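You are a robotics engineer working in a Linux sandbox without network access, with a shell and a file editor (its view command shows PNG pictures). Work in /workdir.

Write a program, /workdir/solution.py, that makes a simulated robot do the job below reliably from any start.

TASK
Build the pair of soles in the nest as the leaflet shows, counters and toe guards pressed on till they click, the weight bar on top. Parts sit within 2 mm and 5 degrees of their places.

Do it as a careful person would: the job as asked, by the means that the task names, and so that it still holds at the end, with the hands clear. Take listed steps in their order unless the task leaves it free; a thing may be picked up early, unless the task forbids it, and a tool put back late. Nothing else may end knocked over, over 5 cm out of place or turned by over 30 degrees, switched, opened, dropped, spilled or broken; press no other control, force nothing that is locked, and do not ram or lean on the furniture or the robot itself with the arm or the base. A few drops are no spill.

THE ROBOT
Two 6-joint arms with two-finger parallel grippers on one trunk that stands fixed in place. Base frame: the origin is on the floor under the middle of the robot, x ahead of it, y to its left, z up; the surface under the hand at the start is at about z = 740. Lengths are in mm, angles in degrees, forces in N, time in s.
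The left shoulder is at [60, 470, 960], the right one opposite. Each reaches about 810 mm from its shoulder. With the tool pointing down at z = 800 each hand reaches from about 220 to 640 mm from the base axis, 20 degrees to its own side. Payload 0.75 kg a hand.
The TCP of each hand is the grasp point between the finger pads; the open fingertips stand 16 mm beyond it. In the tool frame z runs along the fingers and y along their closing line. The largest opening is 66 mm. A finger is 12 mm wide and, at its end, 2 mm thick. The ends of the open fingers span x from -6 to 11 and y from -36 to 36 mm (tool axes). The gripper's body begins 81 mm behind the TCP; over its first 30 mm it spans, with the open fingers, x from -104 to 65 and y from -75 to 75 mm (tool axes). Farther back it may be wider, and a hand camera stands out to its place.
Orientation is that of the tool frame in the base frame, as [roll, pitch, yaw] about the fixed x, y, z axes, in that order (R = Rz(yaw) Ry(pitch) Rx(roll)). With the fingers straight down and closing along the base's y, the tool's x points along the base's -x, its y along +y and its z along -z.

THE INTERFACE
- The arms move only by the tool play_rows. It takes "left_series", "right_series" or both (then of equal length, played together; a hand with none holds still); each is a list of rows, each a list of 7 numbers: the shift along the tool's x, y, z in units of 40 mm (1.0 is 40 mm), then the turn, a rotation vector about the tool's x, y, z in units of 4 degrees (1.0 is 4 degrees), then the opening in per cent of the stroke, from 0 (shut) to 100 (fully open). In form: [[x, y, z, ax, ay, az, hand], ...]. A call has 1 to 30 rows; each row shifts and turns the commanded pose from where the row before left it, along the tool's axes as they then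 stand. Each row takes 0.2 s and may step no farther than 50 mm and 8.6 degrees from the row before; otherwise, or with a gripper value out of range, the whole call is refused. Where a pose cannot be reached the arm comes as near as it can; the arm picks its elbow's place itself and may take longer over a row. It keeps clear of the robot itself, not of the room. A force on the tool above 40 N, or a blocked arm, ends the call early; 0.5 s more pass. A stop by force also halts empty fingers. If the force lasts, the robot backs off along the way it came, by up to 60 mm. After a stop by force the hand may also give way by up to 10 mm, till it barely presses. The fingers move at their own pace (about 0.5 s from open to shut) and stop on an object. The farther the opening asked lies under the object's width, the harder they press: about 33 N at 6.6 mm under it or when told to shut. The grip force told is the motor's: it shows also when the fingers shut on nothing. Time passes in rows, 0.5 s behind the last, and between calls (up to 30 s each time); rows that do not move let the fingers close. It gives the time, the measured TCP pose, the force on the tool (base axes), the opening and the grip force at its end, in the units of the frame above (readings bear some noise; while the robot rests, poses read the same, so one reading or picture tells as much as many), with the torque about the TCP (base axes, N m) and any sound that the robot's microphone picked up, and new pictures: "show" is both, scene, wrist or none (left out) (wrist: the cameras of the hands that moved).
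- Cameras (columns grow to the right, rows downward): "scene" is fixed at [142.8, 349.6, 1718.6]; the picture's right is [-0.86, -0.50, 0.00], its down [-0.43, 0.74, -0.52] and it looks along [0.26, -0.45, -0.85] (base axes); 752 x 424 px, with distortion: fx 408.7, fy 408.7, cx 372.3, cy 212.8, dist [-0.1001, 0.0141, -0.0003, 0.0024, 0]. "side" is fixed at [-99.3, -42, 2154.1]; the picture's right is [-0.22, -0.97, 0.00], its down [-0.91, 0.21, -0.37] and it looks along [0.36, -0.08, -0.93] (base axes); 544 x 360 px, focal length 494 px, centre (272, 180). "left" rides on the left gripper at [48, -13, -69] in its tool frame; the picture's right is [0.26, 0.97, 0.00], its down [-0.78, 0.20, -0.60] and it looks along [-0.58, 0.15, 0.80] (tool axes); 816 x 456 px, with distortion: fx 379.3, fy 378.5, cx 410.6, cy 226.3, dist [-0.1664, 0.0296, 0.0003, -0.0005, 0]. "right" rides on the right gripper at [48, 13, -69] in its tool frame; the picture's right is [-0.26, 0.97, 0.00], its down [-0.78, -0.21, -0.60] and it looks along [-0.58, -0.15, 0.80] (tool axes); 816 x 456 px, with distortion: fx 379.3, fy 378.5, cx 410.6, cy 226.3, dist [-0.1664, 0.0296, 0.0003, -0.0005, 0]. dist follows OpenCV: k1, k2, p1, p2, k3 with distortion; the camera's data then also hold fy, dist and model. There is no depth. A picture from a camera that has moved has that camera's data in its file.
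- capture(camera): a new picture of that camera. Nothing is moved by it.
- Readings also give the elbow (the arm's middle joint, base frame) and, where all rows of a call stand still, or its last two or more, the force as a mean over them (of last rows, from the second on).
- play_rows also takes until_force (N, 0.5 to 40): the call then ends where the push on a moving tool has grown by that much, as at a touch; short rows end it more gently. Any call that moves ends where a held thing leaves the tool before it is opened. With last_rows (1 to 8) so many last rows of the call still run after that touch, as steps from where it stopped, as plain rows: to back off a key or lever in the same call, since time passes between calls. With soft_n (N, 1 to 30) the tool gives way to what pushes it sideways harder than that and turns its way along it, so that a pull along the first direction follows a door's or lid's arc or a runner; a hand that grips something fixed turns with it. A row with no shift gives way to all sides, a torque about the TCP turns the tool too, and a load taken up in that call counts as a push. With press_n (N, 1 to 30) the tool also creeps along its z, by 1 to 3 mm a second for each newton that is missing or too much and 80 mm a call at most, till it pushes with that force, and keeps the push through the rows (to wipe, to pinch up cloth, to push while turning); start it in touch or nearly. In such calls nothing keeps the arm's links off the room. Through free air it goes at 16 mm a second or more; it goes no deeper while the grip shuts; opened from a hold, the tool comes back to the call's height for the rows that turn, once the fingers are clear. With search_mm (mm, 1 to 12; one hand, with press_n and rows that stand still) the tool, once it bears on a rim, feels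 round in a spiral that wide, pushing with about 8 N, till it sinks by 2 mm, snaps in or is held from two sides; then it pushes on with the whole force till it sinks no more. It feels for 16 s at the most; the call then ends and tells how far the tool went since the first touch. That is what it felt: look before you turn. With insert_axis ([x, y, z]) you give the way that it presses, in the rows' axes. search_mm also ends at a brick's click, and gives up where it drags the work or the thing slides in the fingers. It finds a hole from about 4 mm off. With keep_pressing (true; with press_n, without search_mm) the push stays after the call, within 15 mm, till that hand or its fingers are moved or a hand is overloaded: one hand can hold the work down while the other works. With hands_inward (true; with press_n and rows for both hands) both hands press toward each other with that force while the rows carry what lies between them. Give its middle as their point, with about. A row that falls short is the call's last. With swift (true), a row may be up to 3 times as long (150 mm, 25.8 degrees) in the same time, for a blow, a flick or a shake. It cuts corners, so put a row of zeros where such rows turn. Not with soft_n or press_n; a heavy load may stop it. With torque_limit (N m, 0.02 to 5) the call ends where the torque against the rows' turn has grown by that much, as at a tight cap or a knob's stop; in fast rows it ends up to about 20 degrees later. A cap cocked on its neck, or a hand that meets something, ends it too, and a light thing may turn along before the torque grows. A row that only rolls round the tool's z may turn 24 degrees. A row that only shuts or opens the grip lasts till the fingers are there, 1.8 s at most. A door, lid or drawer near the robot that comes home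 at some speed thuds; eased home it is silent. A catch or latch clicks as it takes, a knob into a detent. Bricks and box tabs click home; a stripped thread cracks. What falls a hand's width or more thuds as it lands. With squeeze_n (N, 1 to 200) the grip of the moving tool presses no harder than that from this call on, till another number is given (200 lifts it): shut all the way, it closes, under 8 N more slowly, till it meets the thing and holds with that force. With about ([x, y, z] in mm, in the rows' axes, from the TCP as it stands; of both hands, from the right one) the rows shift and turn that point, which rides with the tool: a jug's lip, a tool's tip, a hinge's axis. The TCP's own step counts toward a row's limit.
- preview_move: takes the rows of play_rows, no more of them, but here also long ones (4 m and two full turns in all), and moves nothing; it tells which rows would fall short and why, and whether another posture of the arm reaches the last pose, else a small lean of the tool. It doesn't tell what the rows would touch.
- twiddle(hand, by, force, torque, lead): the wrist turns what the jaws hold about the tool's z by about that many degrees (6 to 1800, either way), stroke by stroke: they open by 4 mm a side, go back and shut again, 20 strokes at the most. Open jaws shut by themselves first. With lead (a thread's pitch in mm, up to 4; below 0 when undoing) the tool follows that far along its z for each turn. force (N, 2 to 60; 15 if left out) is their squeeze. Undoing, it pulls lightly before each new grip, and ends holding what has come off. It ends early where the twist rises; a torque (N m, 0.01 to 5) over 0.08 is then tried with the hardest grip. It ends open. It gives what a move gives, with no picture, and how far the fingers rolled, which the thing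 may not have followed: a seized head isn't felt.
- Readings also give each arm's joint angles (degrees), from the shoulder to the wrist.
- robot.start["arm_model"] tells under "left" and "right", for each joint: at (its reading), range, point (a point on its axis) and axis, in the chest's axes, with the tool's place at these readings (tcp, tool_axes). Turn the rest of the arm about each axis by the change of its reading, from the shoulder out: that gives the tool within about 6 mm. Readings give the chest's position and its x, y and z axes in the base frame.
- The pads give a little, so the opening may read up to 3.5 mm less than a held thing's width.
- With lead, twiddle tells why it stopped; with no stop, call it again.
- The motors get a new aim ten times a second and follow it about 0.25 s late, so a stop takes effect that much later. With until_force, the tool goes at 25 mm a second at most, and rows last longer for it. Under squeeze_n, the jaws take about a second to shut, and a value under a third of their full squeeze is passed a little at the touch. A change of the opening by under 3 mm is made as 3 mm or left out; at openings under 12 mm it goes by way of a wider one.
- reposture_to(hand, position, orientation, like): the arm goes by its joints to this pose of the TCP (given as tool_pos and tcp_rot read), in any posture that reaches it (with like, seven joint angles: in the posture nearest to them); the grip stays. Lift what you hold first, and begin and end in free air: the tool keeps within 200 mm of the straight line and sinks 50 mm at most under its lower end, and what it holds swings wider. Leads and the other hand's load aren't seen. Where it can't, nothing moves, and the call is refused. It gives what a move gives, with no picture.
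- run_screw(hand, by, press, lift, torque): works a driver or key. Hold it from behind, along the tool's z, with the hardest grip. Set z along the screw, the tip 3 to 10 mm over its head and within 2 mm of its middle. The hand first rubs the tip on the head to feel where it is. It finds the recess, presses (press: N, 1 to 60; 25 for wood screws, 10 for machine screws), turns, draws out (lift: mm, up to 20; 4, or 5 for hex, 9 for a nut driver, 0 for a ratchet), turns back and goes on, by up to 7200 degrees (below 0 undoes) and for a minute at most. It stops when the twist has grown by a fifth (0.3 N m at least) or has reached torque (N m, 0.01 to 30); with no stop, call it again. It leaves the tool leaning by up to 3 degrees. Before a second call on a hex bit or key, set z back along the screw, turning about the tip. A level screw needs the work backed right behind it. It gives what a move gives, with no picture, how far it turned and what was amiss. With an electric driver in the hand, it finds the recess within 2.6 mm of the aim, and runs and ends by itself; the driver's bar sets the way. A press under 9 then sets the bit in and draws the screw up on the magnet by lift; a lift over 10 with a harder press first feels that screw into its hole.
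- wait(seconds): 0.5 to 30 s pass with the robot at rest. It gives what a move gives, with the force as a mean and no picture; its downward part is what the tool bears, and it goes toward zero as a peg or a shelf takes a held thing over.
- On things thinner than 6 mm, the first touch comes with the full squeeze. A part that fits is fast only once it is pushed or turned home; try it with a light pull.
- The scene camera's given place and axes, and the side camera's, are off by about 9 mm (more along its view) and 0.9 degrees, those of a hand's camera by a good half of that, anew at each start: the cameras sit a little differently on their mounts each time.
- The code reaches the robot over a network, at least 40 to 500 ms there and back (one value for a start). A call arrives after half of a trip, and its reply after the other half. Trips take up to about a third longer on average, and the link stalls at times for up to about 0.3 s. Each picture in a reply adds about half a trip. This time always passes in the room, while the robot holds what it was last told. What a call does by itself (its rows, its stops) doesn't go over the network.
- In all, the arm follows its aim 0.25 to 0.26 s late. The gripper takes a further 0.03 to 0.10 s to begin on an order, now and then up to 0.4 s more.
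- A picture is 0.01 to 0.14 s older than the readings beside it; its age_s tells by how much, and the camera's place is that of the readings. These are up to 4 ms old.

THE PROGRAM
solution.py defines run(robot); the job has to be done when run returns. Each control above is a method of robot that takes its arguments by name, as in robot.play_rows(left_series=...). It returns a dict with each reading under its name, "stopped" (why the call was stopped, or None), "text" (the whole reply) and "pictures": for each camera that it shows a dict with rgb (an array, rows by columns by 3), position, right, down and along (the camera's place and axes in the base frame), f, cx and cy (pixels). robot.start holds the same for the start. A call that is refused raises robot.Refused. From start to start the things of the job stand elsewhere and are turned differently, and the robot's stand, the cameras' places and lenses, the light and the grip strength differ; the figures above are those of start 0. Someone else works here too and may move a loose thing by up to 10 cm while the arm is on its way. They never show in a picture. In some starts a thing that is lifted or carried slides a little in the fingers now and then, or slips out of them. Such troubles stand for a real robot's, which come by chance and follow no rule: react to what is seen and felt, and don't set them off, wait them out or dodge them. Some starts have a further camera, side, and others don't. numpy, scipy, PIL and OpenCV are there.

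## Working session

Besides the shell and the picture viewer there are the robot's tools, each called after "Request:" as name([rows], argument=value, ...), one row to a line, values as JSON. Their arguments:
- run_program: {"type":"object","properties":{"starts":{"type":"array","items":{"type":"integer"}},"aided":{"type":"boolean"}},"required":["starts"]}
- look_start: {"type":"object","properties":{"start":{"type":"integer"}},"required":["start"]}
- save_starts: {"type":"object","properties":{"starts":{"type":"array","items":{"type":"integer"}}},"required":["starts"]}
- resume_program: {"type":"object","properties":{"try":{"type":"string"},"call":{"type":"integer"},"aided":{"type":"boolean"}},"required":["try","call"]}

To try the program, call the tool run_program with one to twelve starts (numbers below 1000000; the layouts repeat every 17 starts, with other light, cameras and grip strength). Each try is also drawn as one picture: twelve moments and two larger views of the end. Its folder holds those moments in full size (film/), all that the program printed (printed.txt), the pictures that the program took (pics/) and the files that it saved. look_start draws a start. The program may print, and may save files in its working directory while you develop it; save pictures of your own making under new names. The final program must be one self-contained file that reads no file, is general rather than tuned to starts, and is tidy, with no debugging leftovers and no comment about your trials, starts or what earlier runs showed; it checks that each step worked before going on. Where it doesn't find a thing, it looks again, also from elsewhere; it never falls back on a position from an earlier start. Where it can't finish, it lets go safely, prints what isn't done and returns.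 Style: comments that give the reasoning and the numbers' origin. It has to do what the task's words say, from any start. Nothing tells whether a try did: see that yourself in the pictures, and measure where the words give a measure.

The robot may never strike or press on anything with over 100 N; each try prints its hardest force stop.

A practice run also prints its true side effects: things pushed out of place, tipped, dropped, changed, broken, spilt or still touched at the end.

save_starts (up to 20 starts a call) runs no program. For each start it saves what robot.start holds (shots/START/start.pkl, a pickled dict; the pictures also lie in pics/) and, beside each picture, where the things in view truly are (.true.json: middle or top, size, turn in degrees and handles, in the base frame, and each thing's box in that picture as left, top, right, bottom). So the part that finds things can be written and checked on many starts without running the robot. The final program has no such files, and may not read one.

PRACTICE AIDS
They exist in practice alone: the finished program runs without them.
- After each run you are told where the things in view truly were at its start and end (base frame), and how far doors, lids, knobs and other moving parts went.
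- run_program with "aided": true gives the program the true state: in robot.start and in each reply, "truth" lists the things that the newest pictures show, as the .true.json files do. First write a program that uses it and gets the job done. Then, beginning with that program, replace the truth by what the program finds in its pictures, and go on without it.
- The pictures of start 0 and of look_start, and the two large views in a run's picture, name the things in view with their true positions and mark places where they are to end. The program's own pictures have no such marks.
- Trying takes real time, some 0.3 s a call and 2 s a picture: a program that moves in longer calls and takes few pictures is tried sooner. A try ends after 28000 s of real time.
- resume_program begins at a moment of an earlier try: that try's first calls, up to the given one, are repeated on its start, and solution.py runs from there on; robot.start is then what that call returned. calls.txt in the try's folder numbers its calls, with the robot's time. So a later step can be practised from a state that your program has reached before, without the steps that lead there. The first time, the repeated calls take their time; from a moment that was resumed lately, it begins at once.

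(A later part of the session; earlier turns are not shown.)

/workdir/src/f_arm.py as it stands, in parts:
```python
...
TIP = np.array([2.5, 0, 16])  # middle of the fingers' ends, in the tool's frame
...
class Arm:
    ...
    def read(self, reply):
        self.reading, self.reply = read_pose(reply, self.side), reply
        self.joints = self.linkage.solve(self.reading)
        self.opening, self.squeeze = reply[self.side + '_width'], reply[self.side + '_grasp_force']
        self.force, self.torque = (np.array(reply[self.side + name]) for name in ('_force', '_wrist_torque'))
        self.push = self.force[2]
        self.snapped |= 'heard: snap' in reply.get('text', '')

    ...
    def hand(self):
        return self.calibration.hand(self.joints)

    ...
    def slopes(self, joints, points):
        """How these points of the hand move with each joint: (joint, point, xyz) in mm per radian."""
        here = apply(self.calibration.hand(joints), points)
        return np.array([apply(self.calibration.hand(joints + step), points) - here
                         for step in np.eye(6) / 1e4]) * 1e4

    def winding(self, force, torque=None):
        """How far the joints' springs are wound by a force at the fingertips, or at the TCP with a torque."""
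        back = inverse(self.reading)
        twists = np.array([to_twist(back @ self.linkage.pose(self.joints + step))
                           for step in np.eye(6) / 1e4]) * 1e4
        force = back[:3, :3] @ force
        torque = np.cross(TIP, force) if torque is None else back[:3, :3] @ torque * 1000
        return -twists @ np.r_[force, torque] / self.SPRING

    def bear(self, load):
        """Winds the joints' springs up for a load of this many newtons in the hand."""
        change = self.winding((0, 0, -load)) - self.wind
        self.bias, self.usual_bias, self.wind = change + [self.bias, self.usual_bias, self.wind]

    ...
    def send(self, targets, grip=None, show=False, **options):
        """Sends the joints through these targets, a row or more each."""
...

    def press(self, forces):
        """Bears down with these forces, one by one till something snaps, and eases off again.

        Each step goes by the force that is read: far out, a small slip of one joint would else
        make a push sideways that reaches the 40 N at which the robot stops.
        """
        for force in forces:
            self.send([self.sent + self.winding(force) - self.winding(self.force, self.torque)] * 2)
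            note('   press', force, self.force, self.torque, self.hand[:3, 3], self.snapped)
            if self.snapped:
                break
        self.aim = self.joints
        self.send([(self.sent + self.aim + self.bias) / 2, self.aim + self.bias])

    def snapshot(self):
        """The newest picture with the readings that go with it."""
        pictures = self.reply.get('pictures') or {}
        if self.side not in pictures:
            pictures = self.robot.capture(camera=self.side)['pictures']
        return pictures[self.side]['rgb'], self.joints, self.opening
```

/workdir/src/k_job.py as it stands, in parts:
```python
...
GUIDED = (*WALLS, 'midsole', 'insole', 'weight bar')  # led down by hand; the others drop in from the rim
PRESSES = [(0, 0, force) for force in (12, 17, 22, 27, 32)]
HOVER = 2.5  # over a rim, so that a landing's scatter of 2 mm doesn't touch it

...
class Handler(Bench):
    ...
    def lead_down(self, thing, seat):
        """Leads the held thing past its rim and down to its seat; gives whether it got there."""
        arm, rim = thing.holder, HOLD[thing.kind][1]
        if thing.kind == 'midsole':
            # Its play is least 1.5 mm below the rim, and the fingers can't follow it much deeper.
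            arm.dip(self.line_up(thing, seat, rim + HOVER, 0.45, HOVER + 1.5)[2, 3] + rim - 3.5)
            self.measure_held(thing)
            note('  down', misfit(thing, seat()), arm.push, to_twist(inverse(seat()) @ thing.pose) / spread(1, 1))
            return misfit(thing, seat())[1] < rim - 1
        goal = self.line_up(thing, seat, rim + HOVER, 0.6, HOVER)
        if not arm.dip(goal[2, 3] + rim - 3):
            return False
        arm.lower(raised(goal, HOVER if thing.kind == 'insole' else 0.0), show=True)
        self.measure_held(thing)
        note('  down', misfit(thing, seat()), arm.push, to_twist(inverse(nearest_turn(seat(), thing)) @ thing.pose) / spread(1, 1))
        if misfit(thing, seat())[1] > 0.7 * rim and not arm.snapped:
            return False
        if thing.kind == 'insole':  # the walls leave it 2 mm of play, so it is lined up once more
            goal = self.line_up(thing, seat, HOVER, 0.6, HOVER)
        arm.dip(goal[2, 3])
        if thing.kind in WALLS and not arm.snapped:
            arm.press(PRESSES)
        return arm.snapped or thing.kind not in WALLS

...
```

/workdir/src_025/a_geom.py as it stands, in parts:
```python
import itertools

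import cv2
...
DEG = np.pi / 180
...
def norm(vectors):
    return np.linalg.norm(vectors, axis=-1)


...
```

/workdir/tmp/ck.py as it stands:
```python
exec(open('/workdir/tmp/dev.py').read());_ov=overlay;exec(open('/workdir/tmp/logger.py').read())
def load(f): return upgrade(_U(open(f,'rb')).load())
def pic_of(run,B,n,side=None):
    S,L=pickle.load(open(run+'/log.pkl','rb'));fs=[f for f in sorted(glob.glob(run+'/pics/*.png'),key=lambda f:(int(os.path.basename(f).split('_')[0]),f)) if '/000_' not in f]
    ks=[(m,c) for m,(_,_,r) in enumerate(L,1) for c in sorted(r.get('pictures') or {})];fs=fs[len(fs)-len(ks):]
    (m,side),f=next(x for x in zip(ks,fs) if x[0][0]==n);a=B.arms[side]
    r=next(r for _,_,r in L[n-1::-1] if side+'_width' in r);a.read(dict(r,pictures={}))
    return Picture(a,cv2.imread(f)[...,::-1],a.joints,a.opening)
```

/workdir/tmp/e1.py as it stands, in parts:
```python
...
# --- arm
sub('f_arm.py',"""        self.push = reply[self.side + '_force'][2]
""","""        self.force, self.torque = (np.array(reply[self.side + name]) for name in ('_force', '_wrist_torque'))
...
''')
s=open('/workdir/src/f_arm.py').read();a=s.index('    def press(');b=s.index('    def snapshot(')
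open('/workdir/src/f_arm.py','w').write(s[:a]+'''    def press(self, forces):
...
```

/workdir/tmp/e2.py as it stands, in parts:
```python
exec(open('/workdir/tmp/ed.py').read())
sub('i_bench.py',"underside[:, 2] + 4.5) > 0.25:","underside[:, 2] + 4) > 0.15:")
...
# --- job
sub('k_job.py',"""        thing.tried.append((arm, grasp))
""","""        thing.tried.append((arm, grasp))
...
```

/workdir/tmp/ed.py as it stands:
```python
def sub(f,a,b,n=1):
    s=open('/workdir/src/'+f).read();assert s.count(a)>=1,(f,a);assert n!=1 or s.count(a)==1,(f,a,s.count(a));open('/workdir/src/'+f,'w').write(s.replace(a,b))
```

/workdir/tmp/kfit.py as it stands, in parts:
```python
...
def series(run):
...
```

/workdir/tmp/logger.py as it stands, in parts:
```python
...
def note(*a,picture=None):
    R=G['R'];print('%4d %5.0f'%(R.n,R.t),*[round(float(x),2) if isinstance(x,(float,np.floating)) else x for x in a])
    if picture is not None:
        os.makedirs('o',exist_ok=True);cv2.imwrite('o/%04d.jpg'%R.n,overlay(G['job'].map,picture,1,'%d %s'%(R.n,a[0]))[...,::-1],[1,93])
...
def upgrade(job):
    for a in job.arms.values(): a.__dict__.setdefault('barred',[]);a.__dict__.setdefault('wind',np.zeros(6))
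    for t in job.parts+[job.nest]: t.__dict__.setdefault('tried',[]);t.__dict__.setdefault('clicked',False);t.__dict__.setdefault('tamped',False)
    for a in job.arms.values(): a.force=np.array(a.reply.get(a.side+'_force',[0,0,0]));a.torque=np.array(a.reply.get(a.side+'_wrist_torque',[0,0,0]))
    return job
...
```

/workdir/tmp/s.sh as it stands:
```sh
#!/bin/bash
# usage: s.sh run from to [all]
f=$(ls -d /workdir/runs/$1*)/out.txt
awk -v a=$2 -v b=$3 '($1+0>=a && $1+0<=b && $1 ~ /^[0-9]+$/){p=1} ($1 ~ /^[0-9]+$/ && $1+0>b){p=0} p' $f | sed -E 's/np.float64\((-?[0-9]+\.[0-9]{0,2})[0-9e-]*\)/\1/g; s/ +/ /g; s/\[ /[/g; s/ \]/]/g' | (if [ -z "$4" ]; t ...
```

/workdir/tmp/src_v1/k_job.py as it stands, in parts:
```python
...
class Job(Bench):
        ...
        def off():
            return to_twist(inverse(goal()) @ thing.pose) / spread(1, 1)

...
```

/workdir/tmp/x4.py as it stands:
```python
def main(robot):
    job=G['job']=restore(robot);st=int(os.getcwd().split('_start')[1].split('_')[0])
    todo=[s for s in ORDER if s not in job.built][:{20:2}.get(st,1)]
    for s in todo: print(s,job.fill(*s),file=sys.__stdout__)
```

```bash
cd /workdir && cat > tmp/kfit3.py <<'E'
exec(open('/workdir/tmp/kfit.py').read().split("if __name__")[0])
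for run,ns in (('025_start20',[*range(384,389),*range(440,445)]),('025_start29',[*range(340,347),*range(377,384)]),('025_start26',range(574,582))):
    o=series('/workdir/runs/'+run);S,L=pickle.load(open('/workdir/runs/'+run+'/log.pkl','rb'))
    for n in ns:
        if n in o: s=o[n][0];print(n,s[0],'d',o[n][1],'q',o[n][3],'F',o[n][4],L[n-1][2][s+'_wrist_torque'])
    print()
E
python tmp/kfit3.py
```

```text
384 l d [-0.2  -0.87  1.87 -0.46 -0.85  0.44] q [-50.88  50.11  72.09 -31.31  28.75  51.05] F [3.2, -4.4, 3.6] [0.2, 0.32, -0.13]
385 l d [-0.23 -0.78  1.86 -0.06 -0.88 -0.26] q [-50.85  50.13  72.1  -31.71  28.78  51.75] F [-1.6, 1.8, 3.6] [0.13, 0.01, -0.01]
386 l d [-0.17 -0.72  1.77 -0.37 -0.52  0.44] q [-50.91  50.18  72.19 -31.4   28.42  51.05] F [3.1, -4.6, 4.0] [-0.14, -0.14, 0.18]
387 l d [-0.04  0.95  2.32  0.67  0.53  0.77] q [-50.99  49.89  72.57 -30.31  28.42  50.72] F [5.8, -9.9, 8.3] [-0.37, -0.17, 0.36]
388 l d [0.02 1.71 2.83 0.79 0.68 0.81] q [-51.03  49.81  72.52 -29.37  28.78  50.67] F [13.0, -20.3, 10.6] [-0.16, -0.06, 0.28]
440 l d [ 0.13 -0.98  0.85 -0.9  -0.58  0.08] q [ -49.8    60.29   45.51  -20.27   60.69 -132.2 ] F [1.5, -3.9, -2.2] [0.02, -0.13, -0.01]
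441 l d [ 0.06 -0.9   0.86 -0.8  -0.72 -0.04] q [ -49.78   60.23   46.66  -20.47   59.1  -131.36] F [-0.6, 2.4, -2.5] [-0.18, -0.16, 0.08]
442 l d [ 0.67  0.5   1.72  0.19 -0.14  0.5 ] q [ -50.35   60.19   46.67  -18.41   59.14 -131.91] F [-5.2, 2.3, 4.3] [-0.41, -0.25, 0.16]
443 l d [0.95 1.25 2.1  0.93 0.14 0.24] q [ -50.61   60.13   46.73  -17.62   59.17 -131.65] F [6.2, -16.3, 9.8] [-0.4, -0.06, 0.24]
444 l d [1.33 2.03 2.54 1.28 0.41 0.37] q [ -50.96   60.04   46.72  -16.44   59.21 -131.79] F [10.3, -23.4, 13.5] [-0.28, 0.08, 0.11]

340 l d [-0.18 -0.28  0.39 -0.36  0.05  0.03] q [-43.02  45.88  77.56 -28.8   28.12  43.99] F [-2.8, 1.3, 2.9] [-0.03, -0.24, 0.05]
341 l d [-0.15 -0.2   0.61 -1.05 -0.4   0.95] q [-43.05  45.92  77.35 -28.11  28.57  43.06] F [-8.7, 7.4, 2.5] [-0.16, -0.23, 0.14]
342 l d [-0.14  1.04  1.44  0.09  0.83  0.58] q [-43.12  46.01  77.41 -27.71  28.5   43.43] F [4.3, -4.1, 11.6] [-0.09, -0.31, 0.21]
343 l d [-0.17  1.73  1.85  0.7   1.34 -0.04] q [-43.12  45.99  77.46 -27.56  28.55  44.05] F [12.4, -12.7, 15.4] [-0.09, -0.41, 0.25]
344 l d [-0.14  2.45  2.28  0.76  1.79  0.38] q [-43.17  45.93  77.48 -26.85  28.68  43.63] F [9.9, -12.9, 18.4] [-0.22, -0.58, 0.35]
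345 l d [-0.07  3.15  2.65  0.56  2.31  0.89] q [-43.27  45.9   77.56 -25.88  28.74  43.12] F [14.6, -16.6, 22.2] [-0.26, -0.7, 0.39]
346 l d [-0.09  3.89  3.04  0.63  2.49  0.99] q [-43.28  45.82  77.62 -25.19  29.13  43.02] F [13.0, -15.0, 24.1] [-0.42, -0.71, 0.47]
377 l d [-0.19 -0.13  0.05  0.16 -0.41 -0.85] q [ -43.13   46.48   75.65  -23.7    31.82 -136.86] F [2.2, -1.9, 0.1] [-0.04, 0.05, 0.03]
378 l d [-0.18 -0.09 -0.05  0.16 -0.14 -0.9 ] q [ -43.13   46.6    75.75  -23.7    31.54 -136.81] F [7.4, -5.5, 0.2] [0.1, 0.28, -0.05]
379 l d [ 0.    1.31  0.75  0.25  1.02 -0.06] q [ -43.37   46.52   75.85  -22.35   31.53 -137.64] F [8.8, -10.5, 7.8] [-0.17, -0.34, 0.14]
380 l d [-0.05  1.98  1.16  0.76  1.33 -0.08] q [ -43.36   46.51   75.88  -22.14   31.8  -137.62] F [8.4, -10.7, 10.0] [-0.42, -0.43, 0.41]
381 l d [0.01 2.77 1.5  0.76 1.84 0.26] q [ -43.44   46.4    75.99  -21.42   31.86 -137.96] F [18.1, -20.1, 13.5] [-0.27, -0.23, 0.28]
382 l d [-0.03  3.46  1.93  0.97  2.26  0.32] q [ -43.43   46.36   76.01  -20.91   32.02 -138.01] F [22.1, -22.9, 17.7] [-0.33, -0.28, 0.36]
383 l d [0.06 4.22 2.29 0.69 2.78 1.09] q [ -43.55   46.28   76.09  -19.91   32.08 -138.78] F [17.1, -19.6, 22.2] [-0.6, -0.64, 0.5]

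574 r d [ 0.52 -0.46 -0.45  1.09  1.14 -0.29] q [ 60.68  23.2  113.86   4.88  42.02  88.6 ] F [-0.9, -5.2, 1.2] [0.18, -0.23, -0.01]
575 r d [ 0.5  -0.44 -0.4   1.09  1.05 -0.29] q [ 60.69  23.36 113.81   4.88  42.11  88.61] F [-1.5, -3.6, 2.1] [0.31, -0.05, -0.07]
576 r d [ 0.42  0.24  0.09  1.16  1.15 -0.47] q [ 60.75  23.5  113.84   4.45  42.04  88.78] F [1.2, 4.0, 10.3] [0.01, 0.03, 0.07]
577 r d [ 0.48  0.69  0.23  0.81  1.34 -0.26] q [ 60.67  23.47 113.96   4.61  41.85  88.58] F [1.8, 4.1, 16.8] [0.07, 0.28, 0.02]
578 r d [ 0.42  1.09  0.5   0.93  1.36 -0.33] q [ 60.72  23.48 113.96   4.31  41.85  88.65] F [2.2, 7.2, 18.8] [0.32, -0.03, 0.03]
579 r d [ 0.44  1.53  0.71  0.74  1.39 -0.29] q [ 60.69  23.46 114.01   4.32  41.83  88.61] F [4.0, 11.9, 23.0] [0.09, 0.13, 0.05]
580 r d [ 0.43  1.98  0.78  0.54  1.65 -0.17] q [ 60.69  23.41 114.2    4.33  41.58  88.48] F [1.8, 4.8, 25.8] [0.58, -0.03, -0.02]
581 r d [ 0.31  2.39  1.01  0.81  1.7  -0.41] q [ 60.79  23.42 114.23   3.89  41.54  88.72] F [2.0, 10.2, 31.0] [0.39, 0.01, 0.06]
```

```bash
cd /workdir && cat > tmp/kfit2.py <<'E'
exec(open('/workdir/tmp/kfit.py').read().split("if __name__")[0])
X=[];Y=[]
for run in sorted(glob.glob('/workdir/runs/025_start*'))+['/workdir/runs/028_start19']:
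    o=series(run);ns=sorted({int(l.split()[0]) for l in open(run+'/out.txt') if ' press ' in l})
    for _,g in itertools.groupby(enumerate(ns),lambda a:a[1]-a[0]):
        g=[n for _,n in g];g=[n for n in [g[0]-2,g[0]-1]+g if n in o]
        x=np.array([o[n][1] for n in g]);y=np.array([o[n][2] for n in g]);X+=list(x-x.mean(0));Y+=list(y-y.mean(0))
X,Y=np.array(X)*DEG,np.array(Y);k=(X*Y).sum(0)/(X*X).sum(0)
print(len(X),k/1000,'res',(Y-X*k).std(0),'tot',Y.std(0),'err',(Y-X*k).std(0)/np.sqrt((X*X).sum(0))/1000)
E
python tmp/kfit2.py; grep -n "SPRING\|265" tmp/*.py | head
```

```text
131 [151.99 243.06 391.6   63.25 153.78   9.9 ] res [ 324.37 1019.98 1438.38  186.85  637.88   61.99] tot [ 692.53 4264.81 3925.61  539.87 1430.09   80.53] err [ 7.04  5.23 13.47  2.04  6.7   1.04]
tmp/e1.py:9:        return -force * self.slopes(joints, TIP[None])[:, 0, 2] / self.SPRING
tmp/e1.py:21:        return -twists @ np.r_[force, torque] / self.SPRING
tmp/f_arm_v2.py:40:    SPRING = np.array([43, 265, 227, 12, 45, 10]) * 1000.0
tmp/f_arm_v2.py:89:        return -force * self.slopes(joints, TIP[None])[:, 0, 2] / self.SPRING
tmp/sol_sv.py:828:    SPRING = np.array([43, 265, 227, 12, 45, 10]) * 1000.0
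tmp/sol_sv.py:889:        return -force * self.slopes(joints, TIP[None])[:, 0, 2] / self.SPRING
```

```bash
cd /workdir && cat > tmp/e3.py <<'E'
exec(open('/workdir/tmp/ed.py').read())
sub('f_arm.py',"[43, 265, 227, 12, 45, 10]","[150, 245, 390, 63, 155, 10]")
sub('f_arm.py',"""        self.force, self.torque = (np.array(reply[self.side + name]) for name in ('_force', '_wrist_torque'))
""","""        self.force = np.array(reply[self.side + '_force'])
""")
s=open('/workdir/src/f_arm.py').read();a=s.index('    def winding(');b=s.index('    def bear(')
s=s[:a]+'''    def winding(self, force):
        """How far the joints must be sent past their place for the fingertips to bear a force."""
        return -self.slopes(self.joints, TIP[None])[:, 0] @ force / self.SPRING

'''+s[b:]
a=s.index('    def press(');b=s.index('    def snapshot(')
s=s[:a]+'''    def press(self):
        """Bears down ever harder, then rocks to all sides, till something snaps; and eases off."""
        start, down = self.aim + self.bias, 10
        for rock in [(0, 0)] * 6 + [(7, 0), (0, 7), (-7, 0), (0, -7)]:
            down += 4 * (norm(self.force) < 29 and down < 34)  # the robot stops at 40 N
            self.send([start + self.winding((*rock, down))] * 2)
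            note('   press', rock, down, self.force, self.hand[:3, 3], self.snapped)
            if self.snapped:
                break
        self.aim = self.joints
        self.send([(self.sent + self.aim + self.bias) / 2, self.aim + self.bias])

'''+s[b:]
open('/workdir/src/f_arm.py','w').write(s)
sub('k_job.py',"PRESSES = [(0, 0, force) for force in (12, 17, 22, 27, 32)]\n","")
sub('k_job.py',"""            arm.press(PRESSES)
""","""            with contextlib.suppress(Setback):  # a stop by force only ends this try
                arm.press()
""")
sub('a_geom.py',"import itertools\n","import contextlib\nimport itertools\n")
E
python tmp/e3.py; sed -i "s/;a.torque=np.array(a.reply.get(a.side+'_wrist_torque',\[0,0,0\]))//" tmp/logger.py; python build.py tmp/x4.py
```

```text
(no output)
```

Request:
resume_program(try="025_start19", call=463)

```text
start 19: the program ran to its end; ended at 1267 s after 132 calls; force stops 0; side effects: none; picture: runs/029_start19/film.png
truly, at the start (base frame, mm): left outsole middle [368.0, 104.0, 745.0], turned -78.0 degrees; left midsole middle [359.0, 221.0, 747.0], turned -95.0 degrees; heel cushion middle [621.0, 342.0, 744.0], turned 2.0 degrees; ball pad middle [577.0, 89.0, 744.0], turned 71.0 degrees; side pad middle [662.0, 150.0, 744.0], turned 7.0 degrees; shank middle [317.0, 369.0, 742.0], turned 77.0 degrees; left insole middle [343.0, 313.0, 752.0], turned -90.0 degrees; right outsole middle [332.0, -317.0, 745.0], turned -99.0 degrees; right midsole middle [327.0, -429.0, 747.0], turned -91.0 degrees; heel cushion middle [609.0, -442.0, 744.0], turned -138.0 degrees; ball pad middle [475.0, -418.0, 744.0], turned -166.0 degrees; side pad middle [518.0, -414.0, 744.0], turned 105.0 degrees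; shank middle [591.0, -236.0, 742.0], turned 99.0 degrees; right insole middle [338.0, -524.0, 752.0], turned -94.0 degrees; weight bar middle [515.0, -159.0, 746.0], turned -92.0 degrees; left heel counter middle [732.0, 164.0, 757.0], turned -174.0 degrees
truly, at the end (base frame, mm): left outsole middle [370.0, -54.0, 753.0], turned -89.0 degrees; left midsole middle [369.0, -55.0, 759.0], turned -89.0 degrees; heel cushion middle [301.0, -56.0, 762.0], turned -27.0 degrees; ball pad middle [419.0, -70.0, 762.0], turned -86.0 degrees; side pad middle [410.0, -39.0, 762.0], turned 5.0 degrees; shank middle [355.0, -52.0, 764.0], turned 90.0 degrees; left insole middle [343.0, 313.0, 752.0], turned -90.0 degrees; right outsole middle [369.0, -155.0, 755.0], turned -89.0 degrees; right midsole middle [369.0, -156.0, 761.0], turned -89.0 degrees; heel cushion middle [300.0, -157.0, 765.0], turned -139.0 degrees; ball pad middle [419.0, -139.0, 763.0], turned -88.0 degrees; side pad middle [410.0, -172.0, 763.0], turned 106.0 degrees; shank middle [355.0, -160.0, 766.0], turned 90.0 degrees; right insole middle [338.0, -524.0, 752.0], turned -94.0 degrees; weight bar middle [515.0, -159.0, 746.0], turned -92.0 degrees; left heel counter middle [300.0, -55.0, 775.0], turned -91.0 degrees
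('heel counter', 'right') None
```

```bash
cd /workdir; bash tmp/s.sh 029_ 0 2000
```

```text
 463 1076 heel counter right [539.49 -336.76 739.92] cost 0.03 right 0.0
 464 1080 view (76, 80) [-0.07 -0.03 -0.01 0.01 -0.01 -0.47] [539.42 -336.78 739.9]
 465 1083 view (60, 61) [-0.11 0.11 -0.02 0. -0.01 0.58] [539.33 -336.65 739.88]
 469 1090 grip 3.5 3.4 30.0 [-0.17 0. 0.83] 0.3
 471 1095 held (49, 49) [-0. 0.44 -0.36 -0.05 0.01 0.23] 3.5 [-0.07 -0.28 -0.03 -0.02 0.02 0.04]
 476 1102 held (44, 47) [0.11 0. -0.28 -0.13 -0.2 0.25] 3.5 [-0.07 -0.29 0.09 0.01 -0.01 -0.01]
 478 1106 held (43, 48) [0.1 0.08 0.04 0.47 -0.48 -0.37] 3.5 [-0.03 0.02 -0.09 -0.01 0. 0.02]
 478 1106 down [1.05 0.88] 3.1 [0.34 0.63 0.27 0.65 -0.6 -0.6]
 479 1107 press (0, 0) 14 [-1.1 -0.5 10.1] [270.95 -143.3 793.24] False
 480 1108 press (0, 0) 18 [2.3 6. 14.4] [270.43 -143.39 792.34] False
 481 1109 press (0, 0) 22 [-0.9 -1.1 14.] [270.24 -143.49 792.34] False
 482 1110 press (0, 0) 26 [0.6 2.3 21.1] [270.25 -143.49 792.15] False
 483 1111 press (0, 0) 30 [0.3 1.7 24.4] [270.15 -143.59 792.15] False
 484 1112 press (0, 0) 34 [0.3 1.5 28.] [270.15 -143.59 792.05] False
 485 1113 press (7, 0) 34 [4.9 -1.4 25.9] [269.54 -143.59 791.96] False
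 486 1114 press (0, 7) 34 [-0.5 7. 26.1] [269.65 -144.2 792.07] False
 487 1116 press (-7, 0) 34 [-8.2 -1. 25.] [270.05 -144.4 792.07] False
 488 1116 press (0, -7) 34 [1.2 -3.1 27.] [269.97 -144. 792.08] False
 490 1120 held (45, 47) [0.18 0.11 -0.16 -0.02 0.21 -0.08] 3.5 [-0.57 -0.36 -0.78 -0.13 0.02 0.21]
 496 1128 held (45, 46) [0.02 0.08 -0. 0.19 -0.15 -0.21] 3.5 [-0.36 -0.35 -0.29 -0.08 0.04 0.13]
 499 1132 held (50, 50) [-0.02 0.02 -0.2 -0.02 -0.03 0.41] 3.5 [0.05 -0.35 -0.07 0.02 0.04 0.06]
 499 1132 down [1.43 1.02] 2.0 [-0.12 1.03 0.79 0.32 -0.16 0.64]
 501 1136 press (0, 0) 14 [-3.5 -4. 10.6] [269.85 -143.78 792.82] False
 502 1136 press (0, 0) 18 [1.1 3.4 14.7] [269.75 -143.78 792.42] False
 503 1138 press (0, 0) 22 [-3.3 -2.4 17.] [269.65 -143.97 792.02] False
 504 1139 press (0, 0) 26 [1.1 3.8 23.1] [269.65 -143.97 791.92] False
 505 1140 press (0, 0) 30 [1.4 5.5 30.4] [269.65 -143.97 791.82] False
 506 1141 press (0, 0) 30 [1.7 5.3 30.8] [269.65 -143.97 791.72] False
 507 1142 press (7, 0) 30 [6.5 1.1 26.9] [269.16 -143.77 791.73] False
 508 1143 press (0, 7) 34 [0.6 10.7 29.8] [269.45 -144.27 791.63] False
 509 1144 press (-7, 0) 34 [-8.3 -1.6 26.5] [269.74 -144.57 791.63] False
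 510 1145 press (0, -7) 34 [-1.9 -4.5 27.3] [269.75 -144.17 791.63] False
 512 1148 held (47, 48) [0.29 0.06 -0.06 0.08 0.11 -0.32] 3.5 [-0.4 -0.22 0.04 -0.04 0.14 0.19]
 515 1153 held (46, 49) [-0.05 0.09 -0.12 0.07 0.01 -0.15] 3.5 [-0.63 -0.12 0.1 -0.07 0.11 0.19]
 518 1156 held (41, 47) [-0. 0.07 0.15 0.22 -0.1 -0.4] 3.5 [-0.39 -0.3 0.16 -0.09 0.12 0.17]
 521 1160 held (48, 48) [0.03 0.04 0.03 0.1 -0.08 0.1] 3.5 [-0.5 -0.49 0.05 -0.04 0.11 0.15]
 524 1165 held (44, 45) [-0.04 0.05 -0.09 0.17 0.09 0.09] 3.5 [-0.14 -0.55 -0.21 -0.1 -0.05 0.16]
 524 1165 down [0.93 1.62] 1.6 [-0.56 -0.62 1.33 0.36 -0.23 0.18]
 526 1168 press (0, 0) 14 [2. 4.9 9.7] [269.2 -145.34 792.71] False
 527 1169 press (0, 0) 18 [0.7 3.4 12.4] [268.79 -145.44 792.22] False
 528 1170 press (0, 0) 22 [-2.6 -1.6 14.8] [268.69 -145.64 791.93] False
 529 1171 press (0, 0) 26 [0.9 5.9 20.6] [268.69 -145.64 791.83] False
 530 1172 press (0, 0) 30 [1.2 3. 24.1] [268.69 -145.63 791.72] False
 531 1173 press (0, 0) 34 [0. 3.7 26.2] [268.68 -145.63 791.72] False
 532 1174 press (7, 0) 34 [7.2 1.8 25.3] [268.2 -145.23 791.24] False
 533 1175 press (0, 7) 34 [-0.6 8.7 26.2] [268.39 -145.63 791.23] False
 534 1176 press (-7, 0) 34 [-9.1 0.2 22.2] [268.79 -145.83 791.54] False
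 535 1177 press (0, -7) 34 [1.7 -1.6 24.2] [268.79 -145.43 791.43] False
 537 1180 held (44, 49) [0.27 0.22 -0.09 0.44 -0.01 -0.03] 3.5 [-0.06 -0.3 -0.18 -0.03 0.06 -0.22]
 541 1186 held (44, 49) [-0.09 -0.04 -0.16 -0.24 -0.01 -0.68] 3.5 [-0.08 -0.11 -0.11 0.06 0.02 -0.12]
 543 1188 held (43, 47) [0.13 0.06 -0.09 0.11 -0.22 0.26] 3.5 [-0.14 -0.12 -0.16 0.05 0.02 -0.13]
 546 1192 held (44, 47) [-0.03 -0.03 -0.03 -0.16 0.08 -0.36] 3.5 [-0.09 -1.47 -0.08 0.02 -0.03 0.23]
 546 1192 down [0.54 0.48] -0.6 [-0.16 0.33 0.43 -0.02 -0.11 -0.33]
 547 1194 press (0, 0) 14 [3.2 4.1 3.8] [269.06 -144.95 792.99] False
 548 1195 press (0, 0) 18 [2.2 5. 8.7] [268.95 -145.15 792.69] False
 549 1196 press (0, 0) 22 [0. 1.8 10.7] [268.93 -145.23 792.3] False
 550 1197 press (0, 0) 26 [-2.8 -1.6 13.5] [268.64 -145.13 791.52] False
 551 1198 press (0, 0) 30 [2. 4.1 18.7] [268.64 -145.03 791.42] False
 552 1199 press (0, 0) 34 [3.2 5.1 22.9] [268.64 -145.03 791.32] False
 553 1200 press (7, 0) 34 [8.2 2.9 22.] [268.15 -144.84 791.22] False
 554 1201 press (0, 7) 34 [3. 11.4 23.] [268.25 -145.24 791.22] False
 555 1202 press (-7, 0) 34 [-4.8 1.5 19.5] [268.66 -145.44 791.32] False
 556 1203 press (0, -7) 34 [4. -1.6 23.] [268.66 -144.94 791.21] False
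 557 1204 SETBACK it does not go in
 561 1212 opened [-1. -1.27 2.22]
 562 1213 heel counter right [300.75 -278.34 740.] cost 0.32 right 0.0
 563 1216 view (62, 64) [-2.26 -2.04 0.04 -0.01 -0. 3.46] [298.44 -280.33 740.04]
 564 1219 view (51, 60) [-0.22 0.06 -0.04 0. 0.01 0.39] [298.22 -280.27 740.]
 566 1223 grip 4.0 3.4 29.6 [0.72 0.51 0.16] 7.0
 568 1228 held (31, 44) [-0.62 0.08 -0.18 -0.21 0.39 -0.72] 4.0 [-0.1 -0.05 -0.07 -0.05 0. -0.12]
 572 1234 held (33, 42) [0.06 -0.08 -0.19 -0.14 0.06 0.2] 4.0 [-0.15 -0.15 -0.12 -0.05 0.01 -0.12]
 576 1239 held (31, 41) [-0.01 -0.01 0.05 -0.01 0.06 -0.22] 4.0 [-0.07 -0.09 -0.09 -0.05 -0. -0.04]
 581 1246 held (35, 43) [0.23 0.21 -0.02 0.05 -0.34 0.41] 4.0 [-0.4 0.1 -0.33 0.03 0.08 -0.05]
 581 1246 down [0.35 1.59] 0.6 [-0.14 -0.04 1.07 0.27 -0.74 0.38]
 585 1252 press (0, 0) 14 [1. 3. 16.6] [275.12 -135.74 792.37] False
 586 1252 press (0, 0) 18 [0.7 2.5 20.1] [275.12 -135.74 792.27] False
 587 1254 press (0, 0) 22 [1. 1.5 23.9] [275.12 -135.74 792.17] False
 588 1255 press (0, 0) 26 [1.5 2.8 25.8] [275.12 -135.74 792.17] False
 589 1256 press (0, 0) 30 [0.4 2.4 28.1] [275.02 -135.84 792.07] False
 ## heard: snap
 590 1257 press (0, 0) 34 [3.4 5.7 30.8] [275.2 -135.83 792.07] True
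 591 1258 let go [0.49 -0.] [0.15 0.18 -0.32 0.07 -0.51 0.48]
 592 1259 opened [0.09 0.52 0.64]
 595 1267 after (150, 165) [0.64 1.37] [0.16 0.57 0.95 0.7 0.36 0.11] [296.03 -155.62 758.98]
 595 1267 RESULT heel counter right True
cpu 12.989348585 sim 1267.2
```

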